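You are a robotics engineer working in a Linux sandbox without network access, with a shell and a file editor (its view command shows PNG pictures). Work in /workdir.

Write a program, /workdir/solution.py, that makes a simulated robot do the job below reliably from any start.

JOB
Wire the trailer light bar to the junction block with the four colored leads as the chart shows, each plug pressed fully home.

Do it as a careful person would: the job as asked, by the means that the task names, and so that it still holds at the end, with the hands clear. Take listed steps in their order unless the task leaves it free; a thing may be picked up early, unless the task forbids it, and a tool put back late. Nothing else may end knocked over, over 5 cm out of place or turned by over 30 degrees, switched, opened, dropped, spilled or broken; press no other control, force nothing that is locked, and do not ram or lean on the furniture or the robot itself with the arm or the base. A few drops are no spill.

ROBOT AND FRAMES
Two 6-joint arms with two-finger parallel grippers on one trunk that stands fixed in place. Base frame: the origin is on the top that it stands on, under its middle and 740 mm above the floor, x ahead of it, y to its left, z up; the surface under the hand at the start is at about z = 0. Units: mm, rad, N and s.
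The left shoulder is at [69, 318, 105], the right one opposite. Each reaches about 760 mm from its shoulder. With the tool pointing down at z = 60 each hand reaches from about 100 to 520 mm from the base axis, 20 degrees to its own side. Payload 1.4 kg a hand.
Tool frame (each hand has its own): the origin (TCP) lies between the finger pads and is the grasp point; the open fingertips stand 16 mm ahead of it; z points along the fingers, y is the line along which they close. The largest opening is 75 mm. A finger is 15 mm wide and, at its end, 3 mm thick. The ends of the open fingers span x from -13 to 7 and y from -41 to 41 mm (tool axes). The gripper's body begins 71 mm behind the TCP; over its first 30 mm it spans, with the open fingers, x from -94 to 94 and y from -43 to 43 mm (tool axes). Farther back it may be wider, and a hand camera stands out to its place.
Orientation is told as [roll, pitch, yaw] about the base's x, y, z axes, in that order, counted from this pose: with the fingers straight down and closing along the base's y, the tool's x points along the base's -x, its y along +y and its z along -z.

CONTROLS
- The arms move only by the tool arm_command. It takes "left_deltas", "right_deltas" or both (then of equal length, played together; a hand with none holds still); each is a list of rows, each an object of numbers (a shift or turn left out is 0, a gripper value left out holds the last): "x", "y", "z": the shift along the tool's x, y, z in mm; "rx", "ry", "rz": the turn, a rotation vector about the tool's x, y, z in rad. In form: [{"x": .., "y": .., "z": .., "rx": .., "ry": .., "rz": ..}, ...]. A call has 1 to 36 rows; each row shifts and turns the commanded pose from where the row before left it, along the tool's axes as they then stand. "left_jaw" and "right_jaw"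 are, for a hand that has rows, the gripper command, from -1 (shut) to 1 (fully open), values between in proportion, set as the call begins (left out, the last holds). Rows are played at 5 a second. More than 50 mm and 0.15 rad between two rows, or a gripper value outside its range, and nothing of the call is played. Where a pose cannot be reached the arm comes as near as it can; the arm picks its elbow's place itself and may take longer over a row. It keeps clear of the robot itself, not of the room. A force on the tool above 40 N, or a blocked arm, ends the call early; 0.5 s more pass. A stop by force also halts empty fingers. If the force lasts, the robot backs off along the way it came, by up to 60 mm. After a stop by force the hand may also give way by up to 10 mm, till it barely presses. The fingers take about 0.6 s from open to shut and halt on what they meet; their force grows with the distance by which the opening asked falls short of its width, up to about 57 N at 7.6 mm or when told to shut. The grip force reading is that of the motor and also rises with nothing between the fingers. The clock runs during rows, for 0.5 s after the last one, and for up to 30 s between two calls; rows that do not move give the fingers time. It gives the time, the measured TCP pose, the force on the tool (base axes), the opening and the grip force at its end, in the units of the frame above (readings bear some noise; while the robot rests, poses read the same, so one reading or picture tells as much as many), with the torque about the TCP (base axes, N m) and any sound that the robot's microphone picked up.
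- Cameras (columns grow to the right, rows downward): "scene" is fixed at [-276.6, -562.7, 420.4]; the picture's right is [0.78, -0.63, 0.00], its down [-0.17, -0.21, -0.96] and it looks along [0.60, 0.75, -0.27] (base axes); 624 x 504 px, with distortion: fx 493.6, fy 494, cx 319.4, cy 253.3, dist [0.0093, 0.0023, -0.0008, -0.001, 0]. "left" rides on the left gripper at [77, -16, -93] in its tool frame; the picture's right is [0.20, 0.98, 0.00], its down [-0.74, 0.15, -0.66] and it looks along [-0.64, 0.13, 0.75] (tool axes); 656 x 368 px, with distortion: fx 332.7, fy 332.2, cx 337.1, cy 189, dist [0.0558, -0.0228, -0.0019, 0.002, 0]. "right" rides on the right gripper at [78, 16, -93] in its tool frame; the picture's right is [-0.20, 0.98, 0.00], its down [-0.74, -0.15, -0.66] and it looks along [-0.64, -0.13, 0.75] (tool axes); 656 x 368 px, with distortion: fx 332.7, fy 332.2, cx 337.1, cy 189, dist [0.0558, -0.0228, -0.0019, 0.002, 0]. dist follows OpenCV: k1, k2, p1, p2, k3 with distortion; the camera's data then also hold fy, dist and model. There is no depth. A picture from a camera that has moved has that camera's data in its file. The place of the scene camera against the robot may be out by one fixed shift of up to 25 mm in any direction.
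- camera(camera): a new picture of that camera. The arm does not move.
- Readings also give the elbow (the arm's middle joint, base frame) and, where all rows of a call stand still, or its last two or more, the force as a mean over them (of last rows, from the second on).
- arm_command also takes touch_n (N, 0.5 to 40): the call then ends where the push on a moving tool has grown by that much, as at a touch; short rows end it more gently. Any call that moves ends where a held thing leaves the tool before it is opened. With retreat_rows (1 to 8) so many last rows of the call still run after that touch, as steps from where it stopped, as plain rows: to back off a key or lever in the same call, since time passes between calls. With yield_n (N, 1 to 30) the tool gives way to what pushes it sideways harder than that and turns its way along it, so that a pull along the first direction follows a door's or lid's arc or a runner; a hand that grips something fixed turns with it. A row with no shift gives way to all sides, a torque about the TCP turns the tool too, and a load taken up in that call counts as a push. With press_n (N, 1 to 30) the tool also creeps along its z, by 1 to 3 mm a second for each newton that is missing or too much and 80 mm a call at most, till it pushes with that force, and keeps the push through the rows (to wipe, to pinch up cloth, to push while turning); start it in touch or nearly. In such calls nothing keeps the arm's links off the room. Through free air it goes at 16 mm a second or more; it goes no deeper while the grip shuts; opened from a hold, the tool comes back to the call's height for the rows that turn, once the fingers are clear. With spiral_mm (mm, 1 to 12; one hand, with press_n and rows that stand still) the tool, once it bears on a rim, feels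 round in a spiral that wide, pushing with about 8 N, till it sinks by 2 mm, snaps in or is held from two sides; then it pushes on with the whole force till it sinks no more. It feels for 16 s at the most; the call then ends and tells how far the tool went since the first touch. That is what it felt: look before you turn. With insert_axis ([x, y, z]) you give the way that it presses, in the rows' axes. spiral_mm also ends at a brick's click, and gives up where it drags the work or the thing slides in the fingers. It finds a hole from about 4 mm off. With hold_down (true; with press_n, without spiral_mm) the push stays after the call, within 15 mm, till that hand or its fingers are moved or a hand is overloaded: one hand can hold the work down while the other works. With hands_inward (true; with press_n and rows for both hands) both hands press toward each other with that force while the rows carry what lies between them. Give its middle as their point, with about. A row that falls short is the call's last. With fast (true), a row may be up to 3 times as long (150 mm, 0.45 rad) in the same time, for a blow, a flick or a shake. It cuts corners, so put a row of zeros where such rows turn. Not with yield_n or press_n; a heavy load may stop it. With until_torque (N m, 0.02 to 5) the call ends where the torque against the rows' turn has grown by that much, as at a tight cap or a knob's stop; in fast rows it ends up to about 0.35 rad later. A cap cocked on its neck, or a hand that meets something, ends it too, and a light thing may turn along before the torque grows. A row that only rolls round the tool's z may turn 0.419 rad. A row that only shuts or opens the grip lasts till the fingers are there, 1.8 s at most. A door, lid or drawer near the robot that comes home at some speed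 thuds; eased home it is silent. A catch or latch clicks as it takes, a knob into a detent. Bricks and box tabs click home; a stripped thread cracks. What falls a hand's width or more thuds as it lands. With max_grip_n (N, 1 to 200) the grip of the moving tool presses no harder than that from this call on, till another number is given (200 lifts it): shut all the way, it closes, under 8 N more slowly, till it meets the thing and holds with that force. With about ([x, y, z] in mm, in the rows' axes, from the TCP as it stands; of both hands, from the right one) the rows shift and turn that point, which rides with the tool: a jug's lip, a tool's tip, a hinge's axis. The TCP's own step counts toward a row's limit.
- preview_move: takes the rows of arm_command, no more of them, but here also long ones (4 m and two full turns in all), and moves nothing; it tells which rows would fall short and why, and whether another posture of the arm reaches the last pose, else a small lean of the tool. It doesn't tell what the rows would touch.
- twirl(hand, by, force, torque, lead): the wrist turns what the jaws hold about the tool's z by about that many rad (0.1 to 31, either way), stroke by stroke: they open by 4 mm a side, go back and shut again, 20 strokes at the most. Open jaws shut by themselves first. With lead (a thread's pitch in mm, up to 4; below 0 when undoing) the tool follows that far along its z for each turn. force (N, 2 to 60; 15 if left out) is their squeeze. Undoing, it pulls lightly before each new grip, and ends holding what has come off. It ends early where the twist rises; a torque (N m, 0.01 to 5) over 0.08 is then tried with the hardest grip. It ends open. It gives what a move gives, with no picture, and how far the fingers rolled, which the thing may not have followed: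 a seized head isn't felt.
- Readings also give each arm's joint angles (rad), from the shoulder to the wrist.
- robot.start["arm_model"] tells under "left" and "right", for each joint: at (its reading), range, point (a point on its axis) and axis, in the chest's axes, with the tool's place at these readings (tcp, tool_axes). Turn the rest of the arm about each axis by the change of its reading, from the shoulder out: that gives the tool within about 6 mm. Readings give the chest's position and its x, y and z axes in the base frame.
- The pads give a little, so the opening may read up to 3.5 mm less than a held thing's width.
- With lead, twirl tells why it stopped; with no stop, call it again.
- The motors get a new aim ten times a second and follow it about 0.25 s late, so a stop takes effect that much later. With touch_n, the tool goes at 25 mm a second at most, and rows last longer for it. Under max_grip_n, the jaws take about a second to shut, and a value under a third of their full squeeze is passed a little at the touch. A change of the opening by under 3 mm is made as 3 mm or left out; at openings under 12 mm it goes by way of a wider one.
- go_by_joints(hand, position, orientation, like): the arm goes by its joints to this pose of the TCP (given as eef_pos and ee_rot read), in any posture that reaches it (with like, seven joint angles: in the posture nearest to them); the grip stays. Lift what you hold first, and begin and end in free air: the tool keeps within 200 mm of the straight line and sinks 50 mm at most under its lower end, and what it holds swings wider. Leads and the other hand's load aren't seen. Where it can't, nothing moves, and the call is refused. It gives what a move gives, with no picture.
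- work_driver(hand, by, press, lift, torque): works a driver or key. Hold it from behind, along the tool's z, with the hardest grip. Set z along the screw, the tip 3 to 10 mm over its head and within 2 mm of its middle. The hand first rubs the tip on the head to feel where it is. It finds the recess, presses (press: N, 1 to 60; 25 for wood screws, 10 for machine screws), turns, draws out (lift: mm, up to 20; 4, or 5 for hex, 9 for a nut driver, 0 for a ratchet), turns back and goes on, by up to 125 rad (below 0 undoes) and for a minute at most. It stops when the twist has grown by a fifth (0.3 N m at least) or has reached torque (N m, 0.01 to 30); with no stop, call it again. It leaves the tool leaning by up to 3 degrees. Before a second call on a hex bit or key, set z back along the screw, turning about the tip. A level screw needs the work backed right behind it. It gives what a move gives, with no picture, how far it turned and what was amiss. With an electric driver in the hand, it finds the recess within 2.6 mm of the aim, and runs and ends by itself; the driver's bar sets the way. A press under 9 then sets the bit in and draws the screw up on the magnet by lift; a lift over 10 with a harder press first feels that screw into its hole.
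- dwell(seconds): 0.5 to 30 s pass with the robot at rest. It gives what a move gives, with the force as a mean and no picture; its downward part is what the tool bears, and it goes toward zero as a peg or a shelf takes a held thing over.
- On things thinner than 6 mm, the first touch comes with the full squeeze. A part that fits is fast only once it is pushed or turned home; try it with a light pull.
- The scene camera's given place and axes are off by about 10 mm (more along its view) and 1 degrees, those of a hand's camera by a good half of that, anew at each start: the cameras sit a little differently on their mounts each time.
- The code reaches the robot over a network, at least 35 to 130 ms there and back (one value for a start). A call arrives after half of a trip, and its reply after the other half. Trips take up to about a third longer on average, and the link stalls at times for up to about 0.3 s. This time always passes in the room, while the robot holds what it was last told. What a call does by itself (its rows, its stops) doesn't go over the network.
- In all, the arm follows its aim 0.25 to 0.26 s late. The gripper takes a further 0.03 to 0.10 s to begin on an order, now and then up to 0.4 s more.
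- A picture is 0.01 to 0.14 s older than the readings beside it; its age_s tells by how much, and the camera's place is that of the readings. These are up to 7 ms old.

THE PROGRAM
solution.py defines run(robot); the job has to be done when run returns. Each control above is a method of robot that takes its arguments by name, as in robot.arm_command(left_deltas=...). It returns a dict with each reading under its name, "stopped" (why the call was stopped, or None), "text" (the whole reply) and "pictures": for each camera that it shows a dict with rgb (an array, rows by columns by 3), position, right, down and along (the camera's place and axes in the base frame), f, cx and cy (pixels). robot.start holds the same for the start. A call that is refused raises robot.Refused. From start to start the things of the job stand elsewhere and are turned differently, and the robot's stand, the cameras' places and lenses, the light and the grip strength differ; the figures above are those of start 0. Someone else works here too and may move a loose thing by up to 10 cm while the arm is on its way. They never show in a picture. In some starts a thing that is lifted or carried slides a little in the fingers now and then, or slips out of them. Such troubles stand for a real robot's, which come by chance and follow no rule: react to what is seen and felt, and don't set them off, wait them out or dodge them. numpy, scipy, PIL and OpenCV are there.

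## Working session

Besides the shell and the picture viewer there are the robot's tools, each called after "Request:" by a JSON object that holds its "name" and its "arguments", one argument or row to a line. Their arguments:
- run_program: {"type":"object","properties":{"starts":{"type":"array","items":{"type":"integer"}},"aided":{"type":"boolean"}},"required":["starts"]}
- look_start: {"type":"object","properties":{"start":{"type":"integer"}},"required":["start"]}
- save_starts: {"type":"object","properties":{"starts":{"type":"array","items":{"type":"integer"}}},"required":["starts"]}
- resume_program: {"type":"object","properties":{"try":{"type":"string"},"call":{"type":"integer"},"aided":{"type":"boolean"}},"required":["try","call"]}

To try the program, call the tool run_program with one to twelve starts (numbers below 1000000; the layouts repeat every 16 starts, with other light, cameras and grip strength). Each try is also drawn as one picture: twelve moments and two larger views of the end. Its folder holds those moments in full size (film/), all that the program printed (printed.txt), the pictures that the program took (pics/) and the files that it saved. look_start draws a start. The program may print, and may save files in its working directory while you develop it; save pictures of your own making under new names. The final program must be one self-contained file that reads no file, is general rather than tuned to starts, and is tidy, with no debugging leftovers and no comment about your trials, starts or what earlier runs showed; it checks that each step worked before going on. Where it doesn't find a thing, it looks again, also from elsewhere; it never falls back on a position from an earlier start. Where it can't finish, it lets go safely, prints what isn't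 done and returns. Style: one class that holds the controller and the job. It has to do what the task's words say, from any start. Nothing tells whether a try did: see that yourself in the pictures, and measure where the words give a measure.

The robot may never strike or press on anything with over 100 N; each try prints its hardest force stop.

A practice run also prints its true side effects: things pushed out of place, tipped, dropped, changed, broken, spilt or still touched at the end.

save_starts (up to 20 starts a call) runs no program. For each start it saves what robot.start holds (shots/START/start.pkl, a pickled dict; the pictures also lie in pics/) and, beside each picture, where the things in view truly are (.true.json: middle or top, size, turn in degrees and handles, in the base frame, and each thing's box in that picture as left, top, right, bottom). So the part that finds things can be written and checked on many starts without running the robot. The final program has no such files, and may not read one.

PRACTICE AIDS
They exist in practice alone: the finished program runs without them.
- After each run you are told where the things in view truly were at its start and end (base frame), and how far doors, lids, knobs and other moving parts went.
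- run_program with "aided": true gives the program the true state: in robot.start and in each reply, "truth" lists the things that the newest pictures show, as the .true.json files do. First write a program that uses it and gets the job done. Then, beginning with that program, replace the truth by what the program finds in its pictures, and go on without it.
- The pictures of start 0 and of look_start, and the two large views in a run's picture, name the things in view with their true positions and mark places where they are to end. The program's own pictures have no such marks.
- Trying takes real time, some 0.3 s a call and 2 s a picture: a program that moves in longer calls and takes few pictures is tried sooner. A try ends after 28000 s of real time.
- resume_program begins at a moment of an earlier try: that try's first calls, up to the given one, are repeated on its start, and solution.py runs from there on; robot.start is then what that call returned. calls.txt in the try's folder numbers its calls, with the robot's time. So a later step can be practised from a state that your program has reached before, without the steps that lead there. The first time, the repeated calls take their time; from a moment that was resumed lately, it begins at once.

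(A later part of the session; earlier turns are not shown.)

Request:
{"name": "run_program", "arguments": {
  "starts": [1600,3201,48002,640003,804,9605,112006,1287,14408,160009,1770,19211],
  "aided": false
}}

```text
start 1600: the program ran to its end; ended at 573 s after 359 calls; force stops 0; side effects: none; picture: runs/055_start1600/film.png
truly, at the start (base frame, mm): white lamp lead middle [232.0, 11.0, 3.0]; white bullet plug middle [145.0, 112.0, 7.0], turned -167.0 degrees; white bullet plug middle [181.0, 134.0, 7.0], turned 55.0 degrees; brown lamp lead middle [98.0, 521.0, 3.0]; yellow lamp lead middle [272.0, 593.0, 3.0]; yellow bullet plug middle [257.0, 461.0, 7.0], turned 129.0 degrees; yellow bullet plug middle [298.0, 463.0, 7.0], turned 156.0 degrees; green lamp lead middle [304.0, 3.0, 6.0]; green bullet plug middle [256.0, 124.0, 7.0], turned -158.0 degrees; green bullet plug middle [297.0, 134.0, 7.0], turned 143.0 degrees
truly, at the end (base frame, mm): white lamp lead middle [353.0, 207.0, 90.0]; white bullet plug middle [416.0, 220.0, 54.0], turned -50.0 degrees; white bullet plug middle [258.0, 339.0, 54.0], turned -119.0 degrees; brown lamp lead middle [347.0, 368.0, 62.0]; brown bullet plug middle [416.0, 320.0, 54.0], turned -119.0 degrees; brown bullet plug middle [258.0, 293.0, 54.0], turned -134.0 degrees; yellow lamp lead middle [311.0, 385.0, 61.0]; yellow bullet plug middle [258.0, 247.0, 54.0], turned -149.0 degrees; yellow bullet plug middle [416.0, 420.0, 54.0], turned -113.0 degrees; green lamp lead middle [348.0, 104.0, 83.0]; green bullet plug middle [258.0, 201.0, 54.0], turned -64.0 degrees; green bullet plug middle [416.0, 120.0, 54.0], turned -65.0 degrees

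start 3201: the program ran to its end; ended at 1111 s after 635 calls; force stops 3, the hardest at 43 N; side effects: none; picture: runs/055_start3201/film.png
truly, at the start (base frame, mm): white lamp lead middle [191.0, -41.0, 4.0]; white bullet plug middle [145.0, 84.0, 7.0], turned 14.0 degrees; white bullet plug middle [187.0, 91.0, 7.0], turned 18.0 degrees; brown lamp lead middle [132.0, 559.0, 3.0]; brown bullet plug middle [186.0, 438.0, 7.0], turned -176.0 degrees; brown bullet plug middle [221.0, 461.0, 7.0], turned 75.0 degrees; yellow lamp lead middle [287.0, 560.0, 3.0]; yellow bullet plug middle [264.0, 429.0, 7.0], turned 126.0 degrees; yellow bullet plug middle [306.0, 429.0, 7.0], turned 152.0 degrees; green lamp lead middle [258.0, -29.0, 3.0]
truly, at the end (base frame, mm): white lamp lead middle [326.0, 205.0, 70.0]; white bullet plug middle [416.0, 220.0, 54.0], turned -57.0 degrees; white bullet plug middle [258.0, 338.0, 55.0], turned -127.0 degrees; brown lamp lead middle [364.0, 289.0, 59.0]; brown bullet plug middle [258.0, 293.0, 55.0], turned -142.0 degrees; brown bullet plug middle [416.0, 320.0, 54.0], turned 136.0 degrees; yellow lamp lead middle [338.0, 278.0, 68.0]; yellow bullet plug middle [258.0, 247.0, 55.0], turned -136.0 degrees; yellow bullet plug middle [416.0, 420.0, 54.0], turned -107.0 degrees; green lamp lead middle [303.0, 134.0, 48.0]; green bullet plug middle [258.0, 201.0, 54.0], turned -64.0 degrees; green bullet plug middle [416.0, 120.0, 54.0], turned -71.0 degrees
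the brown plug is not where it was
the brown plug was missed
there is no place to lay the plug
the brown plug did not snap into socket TAIL
the brown plug is not where it was
the brown plug is not where it was
there is no place to lay the plug
the hand did not get down to the brown plug
the brown plug was missed
a lead caught on the way
the hand did not get down to the brown plug
the brown plug slipped out

start 48002: the program ran to its end; ended at 621 s after 377 calls; force stops 0; side effects: none; picture: runs/055_start48002/film.png
truly, at the start (base frame, mm): white lamp lead middle [119.0, -33.0, 3.0]; white bullet plug middle [174.0, 88.0, 7.0], turned 128.0 degrees; white bullet plug middle [209.0, 65.0, 7.0], turned -3.0 degrees; brown lamp lead middle [144.0, 520.0, 3.0]; brown bullet plug middle [211.0, 406.0, 7.0], turned 63.0 degrees; yellow lamp lead middle [307.0, 572.0, 3.0]; yellow bullet plug middle [275.0, 446.0, 7.0], turned 90.0 degrees; yellow bullet plug middle [316.0, 438.0, 7.0], turned 94.0 degrees; green lamp lead middle [305.0, -40.0, 3.0]; green bullet plug middle [261.0, 85.0, 7.0], turned 172.0 degrees; green bullet plug middle [302.0, 93.0, 7.0], turned 42.0 degrees
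truly, at the end (base frame, mm): white lamp lead middle [334.0, 225.0, 124.0]; white bullet plug middle [416.0, 220.0, 54.0], turned -56.0 degrees; white bullet plug middle [258.0, 339.0, 54.0], turned -35.0 degrees; brown lamp lead middle [361.0, 356.0, 81.0]; brown bullet plug middle [258.0, 293.0, 54.0], turned -135.0 degrees; brown bullet plug middle [416.0, 320.0, 54.0], turned -35.0 degrees; yellow lamp lead middle [312.0, 375.0, 63.0]; yellow bullet plug middle [258.0, 247.0, 54.0], turned 125.0 degrees; yellow bullet plug middle [416.0, 420.0, 54.0], turned -104.0 degrees; green lamp lead middle [317.0, 142.0, 153.0]; green bullet plug middle [258.0, 201.0, 54.0], turned -65.0 degrees; green bullet plug middle [416.0, 120.0, 54.0], turned -71.0 degrees

start 640003: the program ran to its end; ended at 594 s after 354 calls; force stops 0; side effects: none; picture: runs/055_start640003/film.png
truly, at the start (base frame, mm): white lamp lead middle [221.0, -33.0, 3.0]; white bullet plug middle [184.0, 94.0, 7.0], turned -19.0 degrees; brown lamp lead middle [198.0, 581.0, 3.0]; brown bullet plug middle [125.0, 471.0, 7.0], turned 127.0 degrees; brown bullet plug middle [163.0, 453.0, 7.0], turned 18.0 degrees; yellow lamp lead middle [300.0, 572.0, 3.0]; yellow bullet plug middle [263.0, 445.0, 7.0], turned 120.0 degrees; yellow bullet plug middle [305.0, 439.0, 7.0], turned 146.0 degrees; green lamp lead middle [306.0, -49.0, 15.0]; green bullet plug middle [286.0, 78.0, 7.0], turned -170.0 degrees; green bullet plug middle [314.0, 82.0, 7.0], turned 178.0 degrees; light bar chart middle [583.0, 305.0, 133.0], turned -96.0 degrees
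truly, at the end (base frame, mm): white lamp lead middle [352.0, 206.0, 85.0]; white bullet plug middle [416.0, 220.0, 54.0], turned -51.0 degrees; white bullet plug middle [258.0, 339.0, 54.0], turned -115.0 degrees; brown lamp lead middle [348.0, 372.0, 74.0]; brown bullet plug middle [416.0, 320.0, 54.0], turned -130.0 degrees; brown bullet plug middle [258.0, 293.0, 54.0], turned -135.0 degrees; yellow lamp lead middle [309.0, 384.0, 61.0]; yellow bullet plug middle [258.0, 247.0, 54.0], turned -145.0 degrees; yellow bullet plug middle [416.0, 420.0, 54.0], turned -108.0 degrees; green lamp lead middle [340.0, 106.0, 67.0]; green bullet plug middle [258.0, 201.0, 54.0], turned -65.0 degrees; green bullet plug middle [416.0, 120.0, 54.0], turned -156.0 degrees

start 804: the program ran to its end; ended at 818 s after 472 calls; force stops 0; side effects: none; picture: runs/055_start804/film.png
truly, at the start (base frame, mm): white lamp lead middle [166.0, 38.0, 3.0]; white bullet plug middle [141.0, 168.0, 7.0], turned 164.0 degrees; white bullet plug middle [183.0, 169.0, 7.0], turned 33.0 degrees; brown lamp lead middle [249.0, 545.0, 3.0]; brown bullet plug middle [207.0, 416.0, 7.0], turned 135.0 degrees; yellow lamp lead middle [309.0, 556.0, 4.0]; yellow bullet plug middle [292.0, 423.0, 7.0], turned -1.0 degrees; yellow bullet plug middle [335.0, 427.0, 7.0], turned 5.0 degrees; green lamp lead middle [313.0, -14.0, 3.0]; green bullet plug middle [290.0, 113.0, 7.0], turned 121.0 degrees; green bullet plug middle [332.0, 119.0, 7.0], turned 70.0 degrees
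truly, at the end (base frame, mm): white lamp lead middle [328.0, 213.0, 102.0]; white bullet plug middle [416.0, 220.0, 54.0], turned -50.0 degrees; white bullet plug middle [258.0, 339.0, 54.0], turned -120.0 degrees; brown lamp lead middle [357.0, 357.0, 82.0]; brown bullet plug middle [258.0, 293.0, 54.0], turned -134.0 degrees; brown bullet plug middle [416.0, 320.0, 54.0], turned -40.0 degrees; yellow lamp lead middle [367.0, 326.0, 93.0]; yellow bullet plug middle [416.0, 420.0, 54.0], turned -108.0 degrees; yellow bullet plug middle [258.0, 247.0, 54.0], turned -60.0 degrees; green lamp lead middle [316.0, 145.0, 92.0]; green bullet plug middle [416.0, 120.0, 54.0], turned -66.0 degrees; green bullet plug middle [258.0, 201.0, 54.0], turned -155.0 degrees
the hand did not get down to the brown plug
the hand did not get down to the white plug
the plug slipped out on the way

start 9605: the program ran to its end; ended at 625 s after 379 calls; force stops 0; side effects: none; picture: runs/055_start9605/film.png
truly, at the start (base frame, mm): white lamp lead middle [120.0, 7.0, 3.0]; brown lamp lead middle [96.0, 572.0, 3.0]; brown bullet plug middle [99.0, 439.0, 7.0], turned 161.0 degrees; brown bullet plug middle [141.0, 447.0, 7.0], turned 53.0 degrees; yellow lamp lead middle [300.0, 553.0, 3.0]; yellow bullet plug middle [276.0, 423.0, 7.0], turned 125.0 degrees; yellow bullet plug middle [318.0, 422.0, 7.0], turned 152.0 degrees; green lamp lead middle [265.0, -27.0, 3.0]; green bullet plug middle [284.0, 104.0, 7.0], turned 144.0 degrees; green bullet plug middle [324.0, 91.0, 7.0], turned 13.0 degrees; light bar chart middle [583.0, 257.0, 133.0], turned -94.0 degrees
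truly, at the end (base frame, mm): white lamp lead middle [326.0, 211.0, 101.0]; white bullet plug middle [416.0, 220.0, 54.0], turned -56.0 degrees; white bullet plug middle [258.0, 339.0, 54.0], turned -120.0 degrees; brown lamp lead middle [344.0, 368.0, 60.0]; brown bullet plug middle [416.0, 320.0, 54.0], turned -125.0 degrees; brown bullet plug middle [258.0, 293.0, 54.0], turned -135.0 degrees; yellow lamp lead middle [308.0, 385.0, 63.0]; yellow bullet plug middle [258.0, 247.0, 54.0], turned -139.0 degrees; yellow bullet plug middle [416.0, 420.0, 54.0], turned -109.0 degrees; green lamp lead middle [309.0, 157.0, 107.0]; green bullet plug middle [258.0, 201.0, 54.0], turned -70.0 degrees; green bullet plug middle [416.0, 120.0, 54.0], turned -66.0 degrees
the plug slipped out on the way

start 112006: the program ran to its end; ended at 680 s after 401 calls; force stops 0; side effects: none; picture: runs/055_start112006/film.png
truly, at the start (base frame, mm): white lamp lead middle [257.0, -48.0, 3.0]; white bullet plug middle [180.0, 57.0, 7.0], turned -149.0 degrees; white bullet plug middle [218.0, 80.0, 7.0], turned -174.0 degrees; brown lamp lead middle [176.0, 601.0, 3.0]; brown bullet plug middle [214.0, 474.0, 7.0], turned 50.0 degrees; yellow lamp lead middle [303.0, 593.0, 3.0]; yellow bullet plug middle [267.0, 465.0, 7.0], turned 120.0 degrees; yellow bullet plug middle [309.0, 460.0, 7.0], turned 147.0 degrees; green lamp lead middle [259.0, -77.0, 4.0]; green bullet plug middle [252.0, 56.0, 7.0], turned -95.0 degrees; green bullet plug middle [296.0, 51.0, 7.0], turned -129.0 degrees
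truly, at the end (base frame, mm): white lamp lead middle [327.0, 208.0, 100.0]; white bullet plug middle [416.0, 220.0, 54.0], turned -140.0 degrees; white bullet plug middle [258.0, 339.0, 54.0], turned -119.0 degrees; brown lamp lead middle [367.0, 348.0, 74.0]; brown bullet plug middle [258.0, 293.0, 54.0], turned -134.0 degrees; brown bullet plug middle [416.0, 320.0, 54.0], turned -34.0 degrees; yellow lamp lead middle [310.0, 383.0, 62.0]; yellow bullet plug middle [258.0, 247.0, 54.0], turned -148.0 degrees; yellow bullet plug middle [416.0, 420.0, 54.0], turned -113.0 degrees; green lamp lead middle [341.0, 126.0, 93.0]; green bullet plug middle [258.0, 201.0, 54.0], turned -64.0 degrees; green bullet plug middle [416.0, 120.0, 54.0], turned -64.0 degrees
the plug slipped out on the way

start 1287: the program ran to its end; ended at 632 s after 372 calls; force stops 0; side effects: none; picture: runs/055_start1287/film.png
truly, at the start (base frame, mm): white lamp lead middle [171.0, -7.0, 3.0]; white bullet plug middle [173.0, 126.0, 7.0], turned 152.0 degrees; white bullet plug middle [214.0, 119.0, 7.0], turned 21.0 degrees; brown lamp lead middle [144.0, 557.0, 3.0]; brown bullet plug middle [152.0, 425.0, 7.0], turned 37.0 degrees; yellow lamp lead middle [210.0, 555.0, 3.0]; yellow bullet plug middle [196.0, 424.0, 7.0], turned 130.0 degrees; yellow bullet plug middle [238.0, 426.0, 7.0], turned 156.0 degrees; green lamp lead middle [312.0, -43.0, 3.0]; green bullet plug middle [277.0, 82.0, 7.0], turned 123.0 degrees; green bullet plug middle [318.0, 92.0, 7.0], turned 81.0 degrees
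truly, at the end (base frame, mm): white lamp lead middle [352.0, 208.0, 85.0]; white bullet plug middle [416.0, 220.0, 54.0], turned -56.0 degrees; white bullet plug middle [258.0, 339.0, 54.0], turned 149.0 degrees; brown lamp lead middle [345.0, 367.0, 66.0]; brown bullet plug middle [258.0, 293.0, 54.0], turned -130.0 degrees; brown bullet plug middle [416.0, 320.0, 54.0], turned -36.0 degrees; yellow lamp lead middle [323.0, 361.0, 56.0]; yellow bullet plug middle [416.0, 420.0, 54.0], turned -109.0 degrees; yellow bullet plug middle [258.0, 247.0, 54.0], turned -150.0 degrees; green lamp lead middle [338.0, 114.0, 70.0]; green bullet plug middle [258.0, 201.0, 54.0], turned -61.0 degrees; green bullet plug middle [416.0, 120.0, 54.0], turned -71.0 degrees

start 14408: the program ran to its end; ended at 593 s after 370 calls; force stops 0; side effects: none; picture: runs/055_start14408/film.png
truly, at the start (base frame, mm): white lamp lead middle [188.0, 39.0, 4.0]; white bullet plug middle [115.0, 152.0, 7.0], turned 55.0 degrees; white bullet plug middle [155.0, 165.0, 7.0], turned 42.0 degrees; brown lamp lead middle [226.0, 568.0, 3.0]; brown bullet plug middle [171.0, 448.0, 7.0], turned 135.0 degrees; brown bullet plug middle [211.0, 436.0, 7.0], turned 27.0 degrees; yellow lamp lead middle [321.0, 575.0, 3.0]; yellow bullet plug middle [268.0, 461.0, 7.0], turned 53.0 degrees; yellow bullet plug middle [305.0, 440.0, 7.0], turned 96.0 degrees; green lamp lead middle [255.0, 24.0, 3.0]; green bullet plug middle [292.0, 152.0, 7.0], turned 40.0 degrees; green bullet plug middle [329.0, 134.0, 7.0], turned 144.0 degrees
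truly, at the end (base frame, mm): white lamp lead middle [353.0, 207.0, 93.0]; white bullet plug middle [416.0, 220.0, 54.0], turned -56.0 degrees; white bullet plug middle [258.0, 339.0, 54.0], turned -120.0 degrees; brown lamp lead middle [369.0, 350.0, 74.0]; brown bullet plug middle [258.0, 293.0, 54.0], turned -135.0 degrees; brown bullet plug middle [416.0, 320.0, 54.0], turned -35.0 degrees; yellow lamp lead middle [301.0, 384.0, 62.0]; yellow bullet plug middle [258.0, 247.0, 54.0], turned -140.0 degrees; yellow bullet plug middle [416.0, 420.0, 54.0], turned -109.0 degrees; green lamp lead middle [344.0, 106.0, 83.0]; green bullet plug middle [258.0, 201.0, 54.0], turned -65.0 degrees; green bullet plug middle [416.0, 120.0, 54.0], turned -66.0 degrees
the plug slipped out on the way

start 160009: the program ran to its end; ended at 787 s after 442 calls; force stops 0; side effects: none; picture: runs/055_start160009/film.png
truly, at the start (base frame, mm): white lamp lead middle [168.0, -25.0, 5.0]; white bullet plug middle [95.0, 92.0, 7.0], turned -163.0 degrees; brown lamp lead middle [224.0, 547.0, 3.0]; brown bullet plug middle [186.0, 417.0, 7.0], turned 73.0 degrees; brown bullet plug middle [214.0, 420.0, 7.0], turned -138.0 degrees; yellow lamp lead middle [271.0, 528.0, 3.0]; yellow bullet plug middle [290.0, 391.0, 7.0], turned -173.0 degrees; yellow bullet plug middle [327.0, 416.0, 7.0], turned -169.0 degrees; green lamp lead middle [193.0, -48.0, 3.0]; green bullet plug middle [218.0, 86.0, 7.0], turned 130.0 degrees; green bullet plug middle [259.0, 64.0, 7.0], turned -162.0 degrees; light bar chart middle [586.0, 347.0, 133.0], turned -92.0 degrees
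truly, at the end (base frame, mm): white lamp lead middle [325.0, 177.0, 87.0]; white bullet plug middle [416.0, 170.0, 54.0], turned -146.0 degrees; white bullet plug middle [258.0, 289.0, 54.0], turned -45.0 degrees; brown lamp lead middle [344.0, 311.0, 61.0]; brown bullet plug middle [258.0, 243.0, 54.0], turned 131.0 degrees; brown bullet plug middle [416.0, 270.0, 54.0], turned -125.0 degrees; yellow lamp lead middle [320.0, 321.0, 56.0]; yellow bullet plug middle [258.0, 197.0, 54.0], turned 116.0 degrees; yellow bullet plug middle [416.0, 370.0, 54.0], turned -109.0 degrees; green lamp lead middle [317.0, 90.0, 88.0]; green bullet plug middle [416.0, 70.0, 54.0], turned -66.0 degrees; green bullet plug middle [258.0, 151.0, 54.0], turned -155.0 degrees
the brown plug was missed
the hand did not get down to the white plug

start 1770: the program ran to its end; ended at 594 s after 356 calls; force stops 1, the hardest at 40 N; side effects: none; picture: runs/055_start1770/film.png
truly, at the start (base frame, mm): white lamp lead middle [71.0, -76.0, 3.0]; white bullet plug middle [136.0, 40.0, 7.0], turned 123.0 degrees; brown lamp lead middle [196.0, 535.0, 3.0]; brown bullet plug middle [151.0, 410.0, 7.0], turned 140.0 degrees; brown bullet plug middle [192.0, 402.0, 7.0], turned 32.0 degrees; yellow lamp lead middle [325.0, 502.0, 3.0]; yellow bullet plug middle [297.0, 393.0, 7.0], turned -15.0 degrees; yellow bullet plug middle [331.0, 369.0, 7.0], turned 120.0 degrees; green lamp lead middle [311.0, -78.0, 3.0]; green bullet plug middle [284.0, 52.0, 7.0], turned 165.0 degrees; green bullet plug middle [326.0, 54.0, 7.0], turned 34.0 degrees; light bar chart middle [554.0, 221.0, 133.0], turned -89.0 degrees
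truly, at the end (base frame, mm): white lamp lead middle [330.0, 163.0, 119.0]; white bullet plug middle [416.0, 170.0, 54.0], turned -56.0 degrees; white bullet plug middle [258.0, 289.0, 54.0], turned -136.0 degrees; brown lamp lead middle [343.0, 315.0, 68.0]; brown bullet plug middle [258.0, 243.0, 54.0], turned -135.0 degrees; brown bullet plug middle [416.0, 270.0, 54.0], turned -31.0 degrees; yellow lamp lead middle [323.0, 318.0, 61.0]; yellow bullet plug middle [416.0, 370.0, 54.0], turned -109.0 degrees; yellow bullet plug middle [258.0, 197.0, 54.0], turned -60.0 degrees; green lamp lead middle [318.0, 111.0, 134.0]; green bullet plug middle [258.0, 151.0, 54.0], turned -66.0 degrees; green bullet plug middle [416.0, 70.0, 54.0], turned -67.0 degrees

start 19211: the program ran to its end; ended at 658 s after 384 calls; force stops 1, the hardest at 40 N; side effects: none; picture: runs/055_start19211/film.png
truly, at the start (base frame, mm): white lamp lead middle [133.0, -25.0, 3.0]; white bullet plug middle [142.0, 107.0, 7.0], turned 149.0 degrees; white bullet plug middle [183.0, 98.0, 7.0], turned 18.0 degrees; brown lamp lead middle [167.0, 485.0, 3.0]; brown bullet plug middle [117.0, 362.0, 7.0], turned -79.0 degrees; brown bullet plug middle [158.0, 352.0, 7.0], turned 40.0 degrees; yellow lamp lead middle [245.0, 547.0, 3.0]; yellow bullet plug middle [258.0, 414.0, 7.0], turned 71.0 degrees; yellow bullet plug middle [298.0, 426.0, 7.0], turned -168.0 degrees; green lamp lead middle [311.0, -58.0, 3.0]; green bullet plug middle [295.0, 58.0, 7.0], turned 173.0 degrees
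truly, at the end (base frame, mm): white lamp lead middle [323.0, 210.0, 92.0]; white bullet plug middle [416.0, 220.0, 54.0], turned -56.0 degrees; white bullet plug middle [258.0, 339.0, 54.0], turned -120.0 degrees; brown lamp lead middle [364.0, 349.0, 73.0]; brown bullet plug middle [258.0, 293.0, 54.0], turned -135.0 degrees; brown bullet plug middle [416.0, 320.0, 54.0], turned -30.0 degrees; yellow lamp lead middle [307.0, 386.0, 63.0]; yellow bullet plug middle [258.0, 247.0, 54.0], turned -140.0 degrees; yellow bullet plug middle [416.0, 420.0, 54.0], turned -109.0 degrees; green lamp lead middle [310.0, 144.0, 81.0]; green bullet plug middle [416.0, 120.0, 54.0], turned -71.0 degrees; green bullet plug middle [258.0, 201.0, 54.0], turned -65.0 degrees
the green plug was missed
```

View /workdir/runs/055_start3201/film.png

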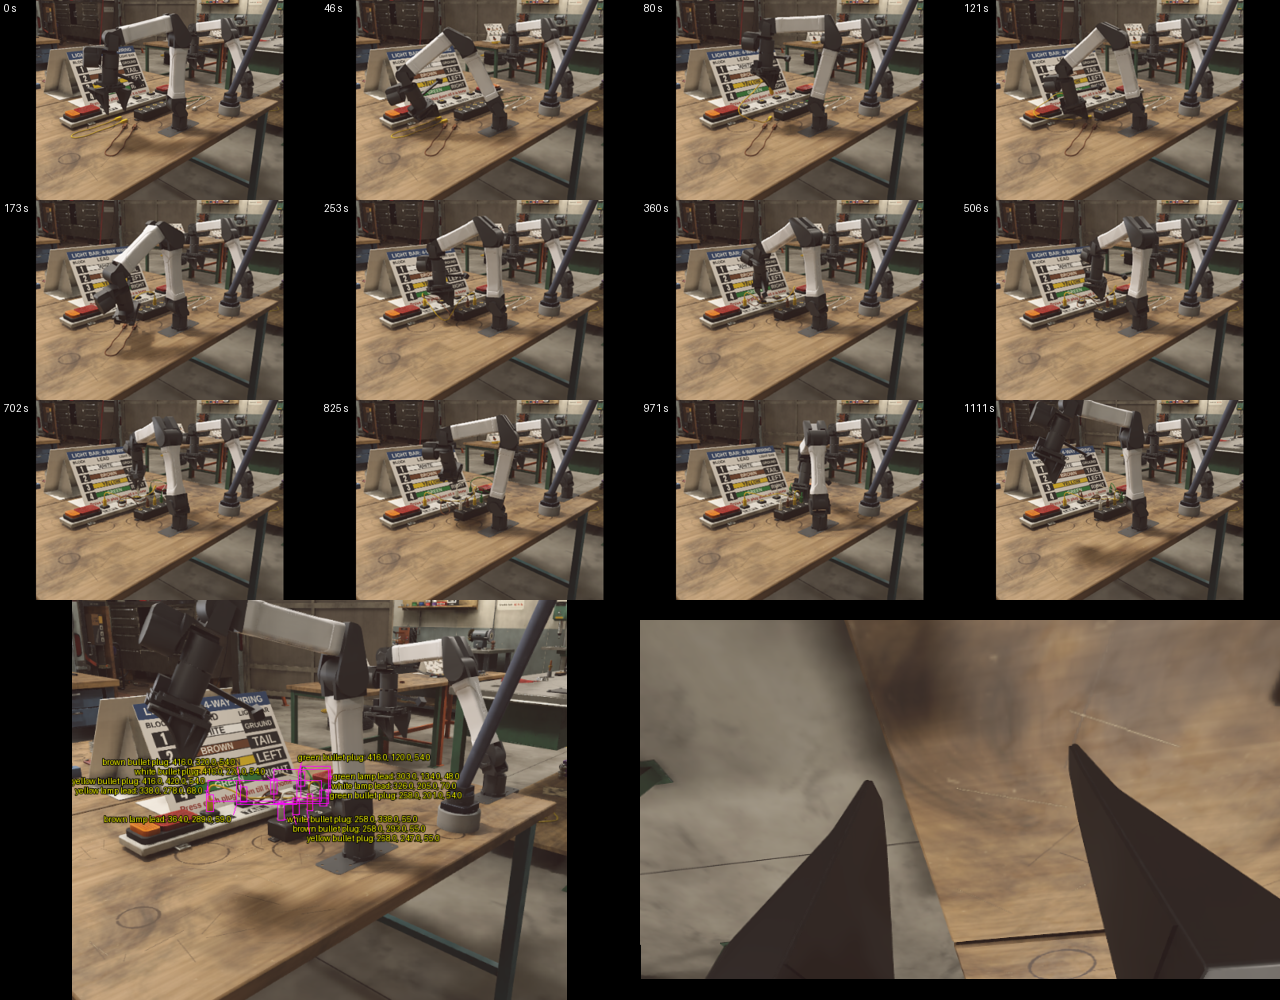

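View /workdir/runs/055_start640003/film.png

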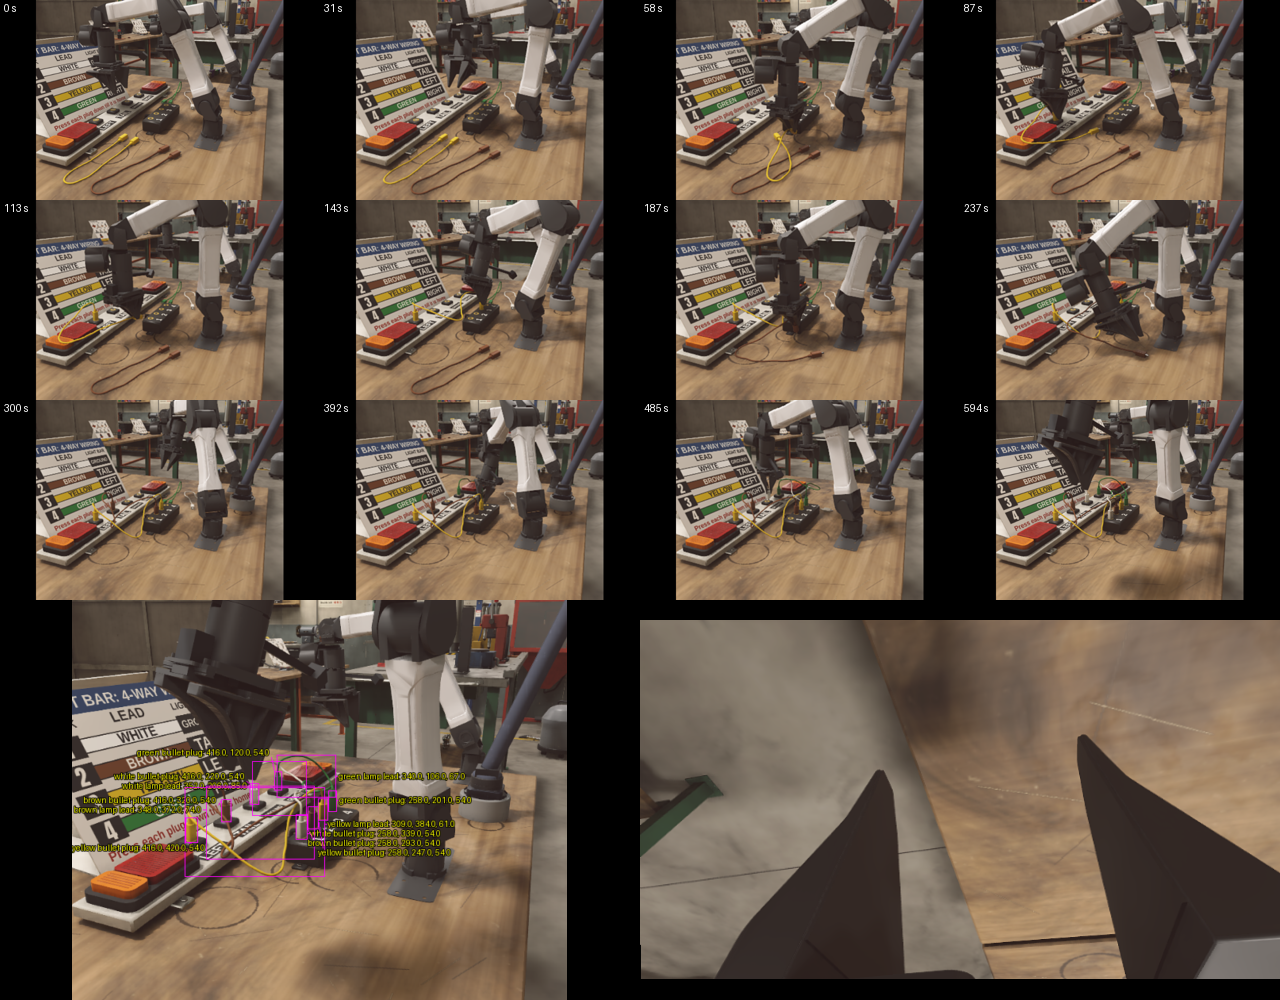

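```bash
cd /workdir; ls runs/055_start640003 runs/055_start640003/film; ls runs/055_start640003/pics | head -30
```

```text
runs/055_start640003:
calls.txt
film
film.png
pics
printed.txt
solution.py

runs/055_start640003/film:
00_0s.png
01_31s.png
02_58s.png
03_87s.png
04_113s.png
05_143s.png
06_187s.png
07_237s.png
08_300s.png
09_392s.png
10_485s.png
11_594s.png
000_left.json
000_left.png
000_right.json
000_right.png
000_scene.json
000_scene.png
003_left.json
003_left.png
005_left.json
005_left.png
007_left.json
007_left.png
010_left.json
010_left.png
012_left.json
012_left.png
015_left.json
015_left.png
017_left.json
017_left.png
020_left.json
020_left.png
024_left.json
024_left.png
028_left.json
028_left.png
034_left.json
034_left.png
045_left.json
045_left.png
```

```bash
cd /workdir; cat > tmp/endm.py <<'E'
import sys,glob,cv2,numpy as np
k=int(sys.argv[1]); ims=[]
for d in sys.argv[2:]:
    fs=sorted(glob.glob(d+'/pics/*_left.png'),key=lambda f:int(f.split('/')[-1].split('_')[0]))
    im=cv2.imread(fs[k]); cv2.putText(im,d.split('start')[-1],(5,25),0,0.8,(0,255,255),2); ims.append(im)
while len(ims)%3: ims.append(ims[0]*0)
cv2.imwrite('tmp/m.png',np.vstack([np.hstack(ims[i:i+3]) for i in range(0,len(ims),3)]))
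E
python tmp/endm.py -3 runs/055_start*; cat runs/055_start3201/calls.txt | grep -n -i -E "stop|force" | head
```

```text
(no output)
```

View /workdir/tmp/m.png

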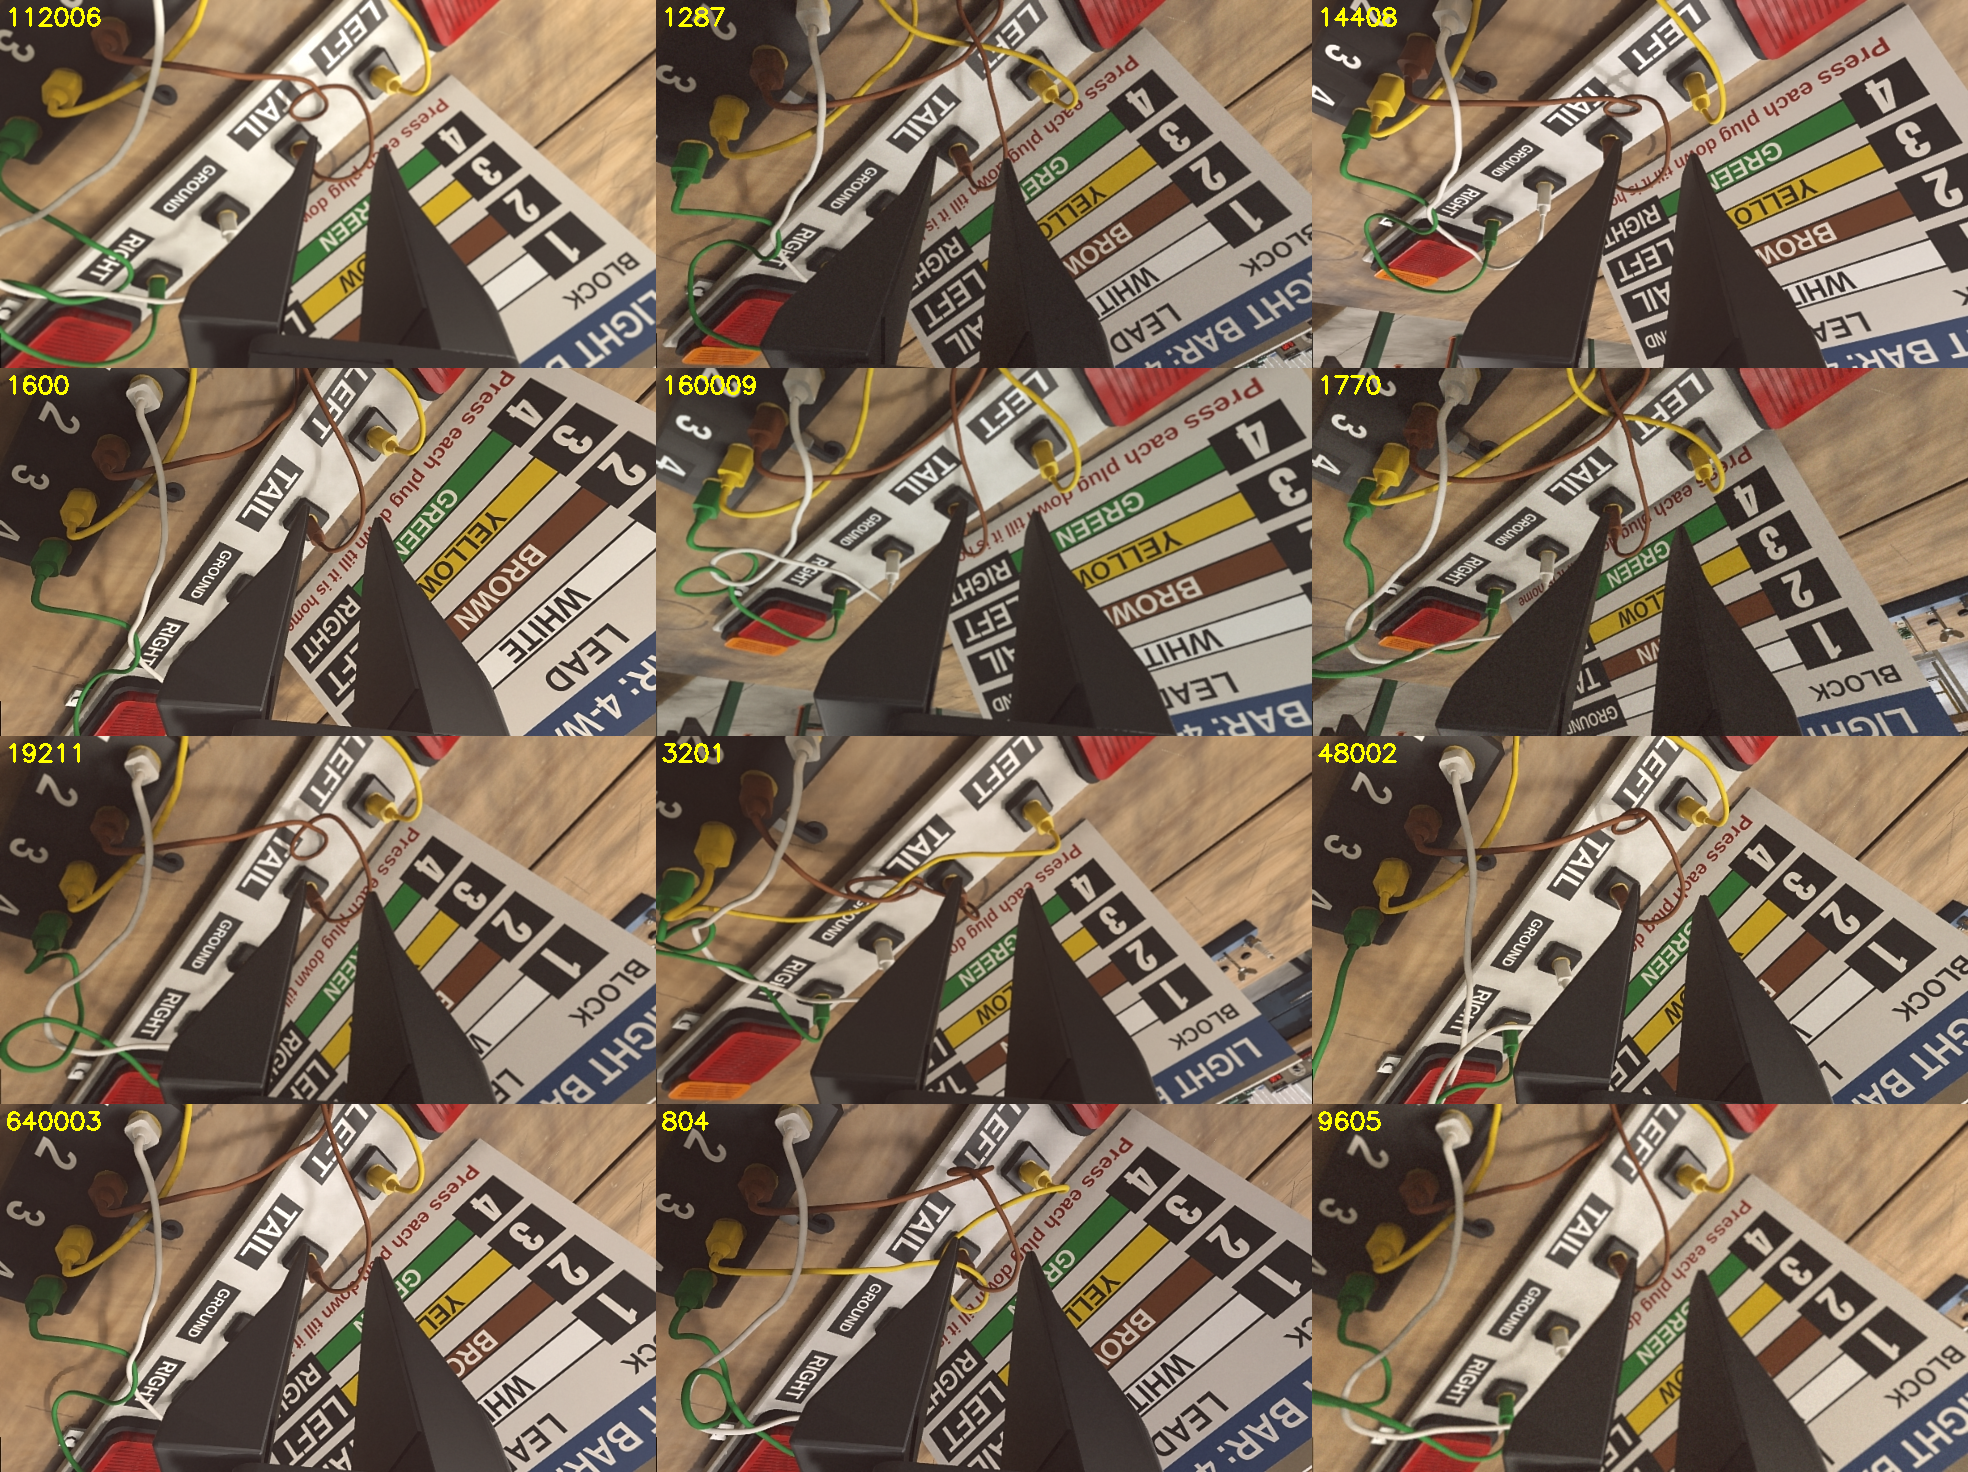

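```bash
cd /workdir; cat > tmp/end4.py <<'E'
import sys,glob,cv2,numpy as np
d=sys.argv[1]
fs=sorted(glob.glob(d+'/pics/*_left.png'),key=lambda f:int(f.split('/')[-1].split('_')[0]))
ims=[cv2.resize(cv2.imread(f),None,fx=1.5,fy=1.5,interpolation=cv2.INTER_CUBIC) for f in fs[-4:]]
cv2.imwrite('tmp/m.png',np.vstack([np.hstack(ims[:2]),np.hstack(ims[2:])]))
E
python tmp/end4.py runs/055_start3201; head -5 runs/055_start3201/calls.txt; cat t23.py
```

```text
1 4.6 s arm_command
2 4.7 s camera
3 6.2 s arm_command
4 6.2 s camera
5 9.5 s arm_command
import sys,glob,pickle,re,numpy as np
from sol import SOCKETS
for run in sys.argv[1:]:
    d=pickle.load(open(run+'/views.pkl','rb')); V=d['views']; H={}
    dep=re.findall(r"PRESS True(.*?)depth (\S+)\n(?:.*\n){1,3}DONE \w+ (\w+)",open(run+'/log.txt').read()); dep={n:(x,'snap' in s) for s,x,n in dep}
    for i,v in enumerate(V):
        if v['fixture'] is None: continue
        y0=270 if v['fixture'][0][1]>245 else 220
        for t in v['truth']:
            if 'plug' in t['name']:
                c=np.array(t['centre'])-[258,y0,0]
                for k in v['seated']:
                    if np.hypot(*(c[:2]-SOCKETS[k]))<5 and 45<c[2]<66:
                        s=f"{c[2]:.0f}/{t.get('tilt')}"; L=H.setdefault(k,[])
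                        if not L or L[-1][1]!=s: L.append((i,s))
    for k,L in H.items():
        if any(s[:2]!='54' for i,s in L): print(run[-11:],k,dep.get(k),' '.join(f'{i}:{s}' for i,s in L)[:150])
```

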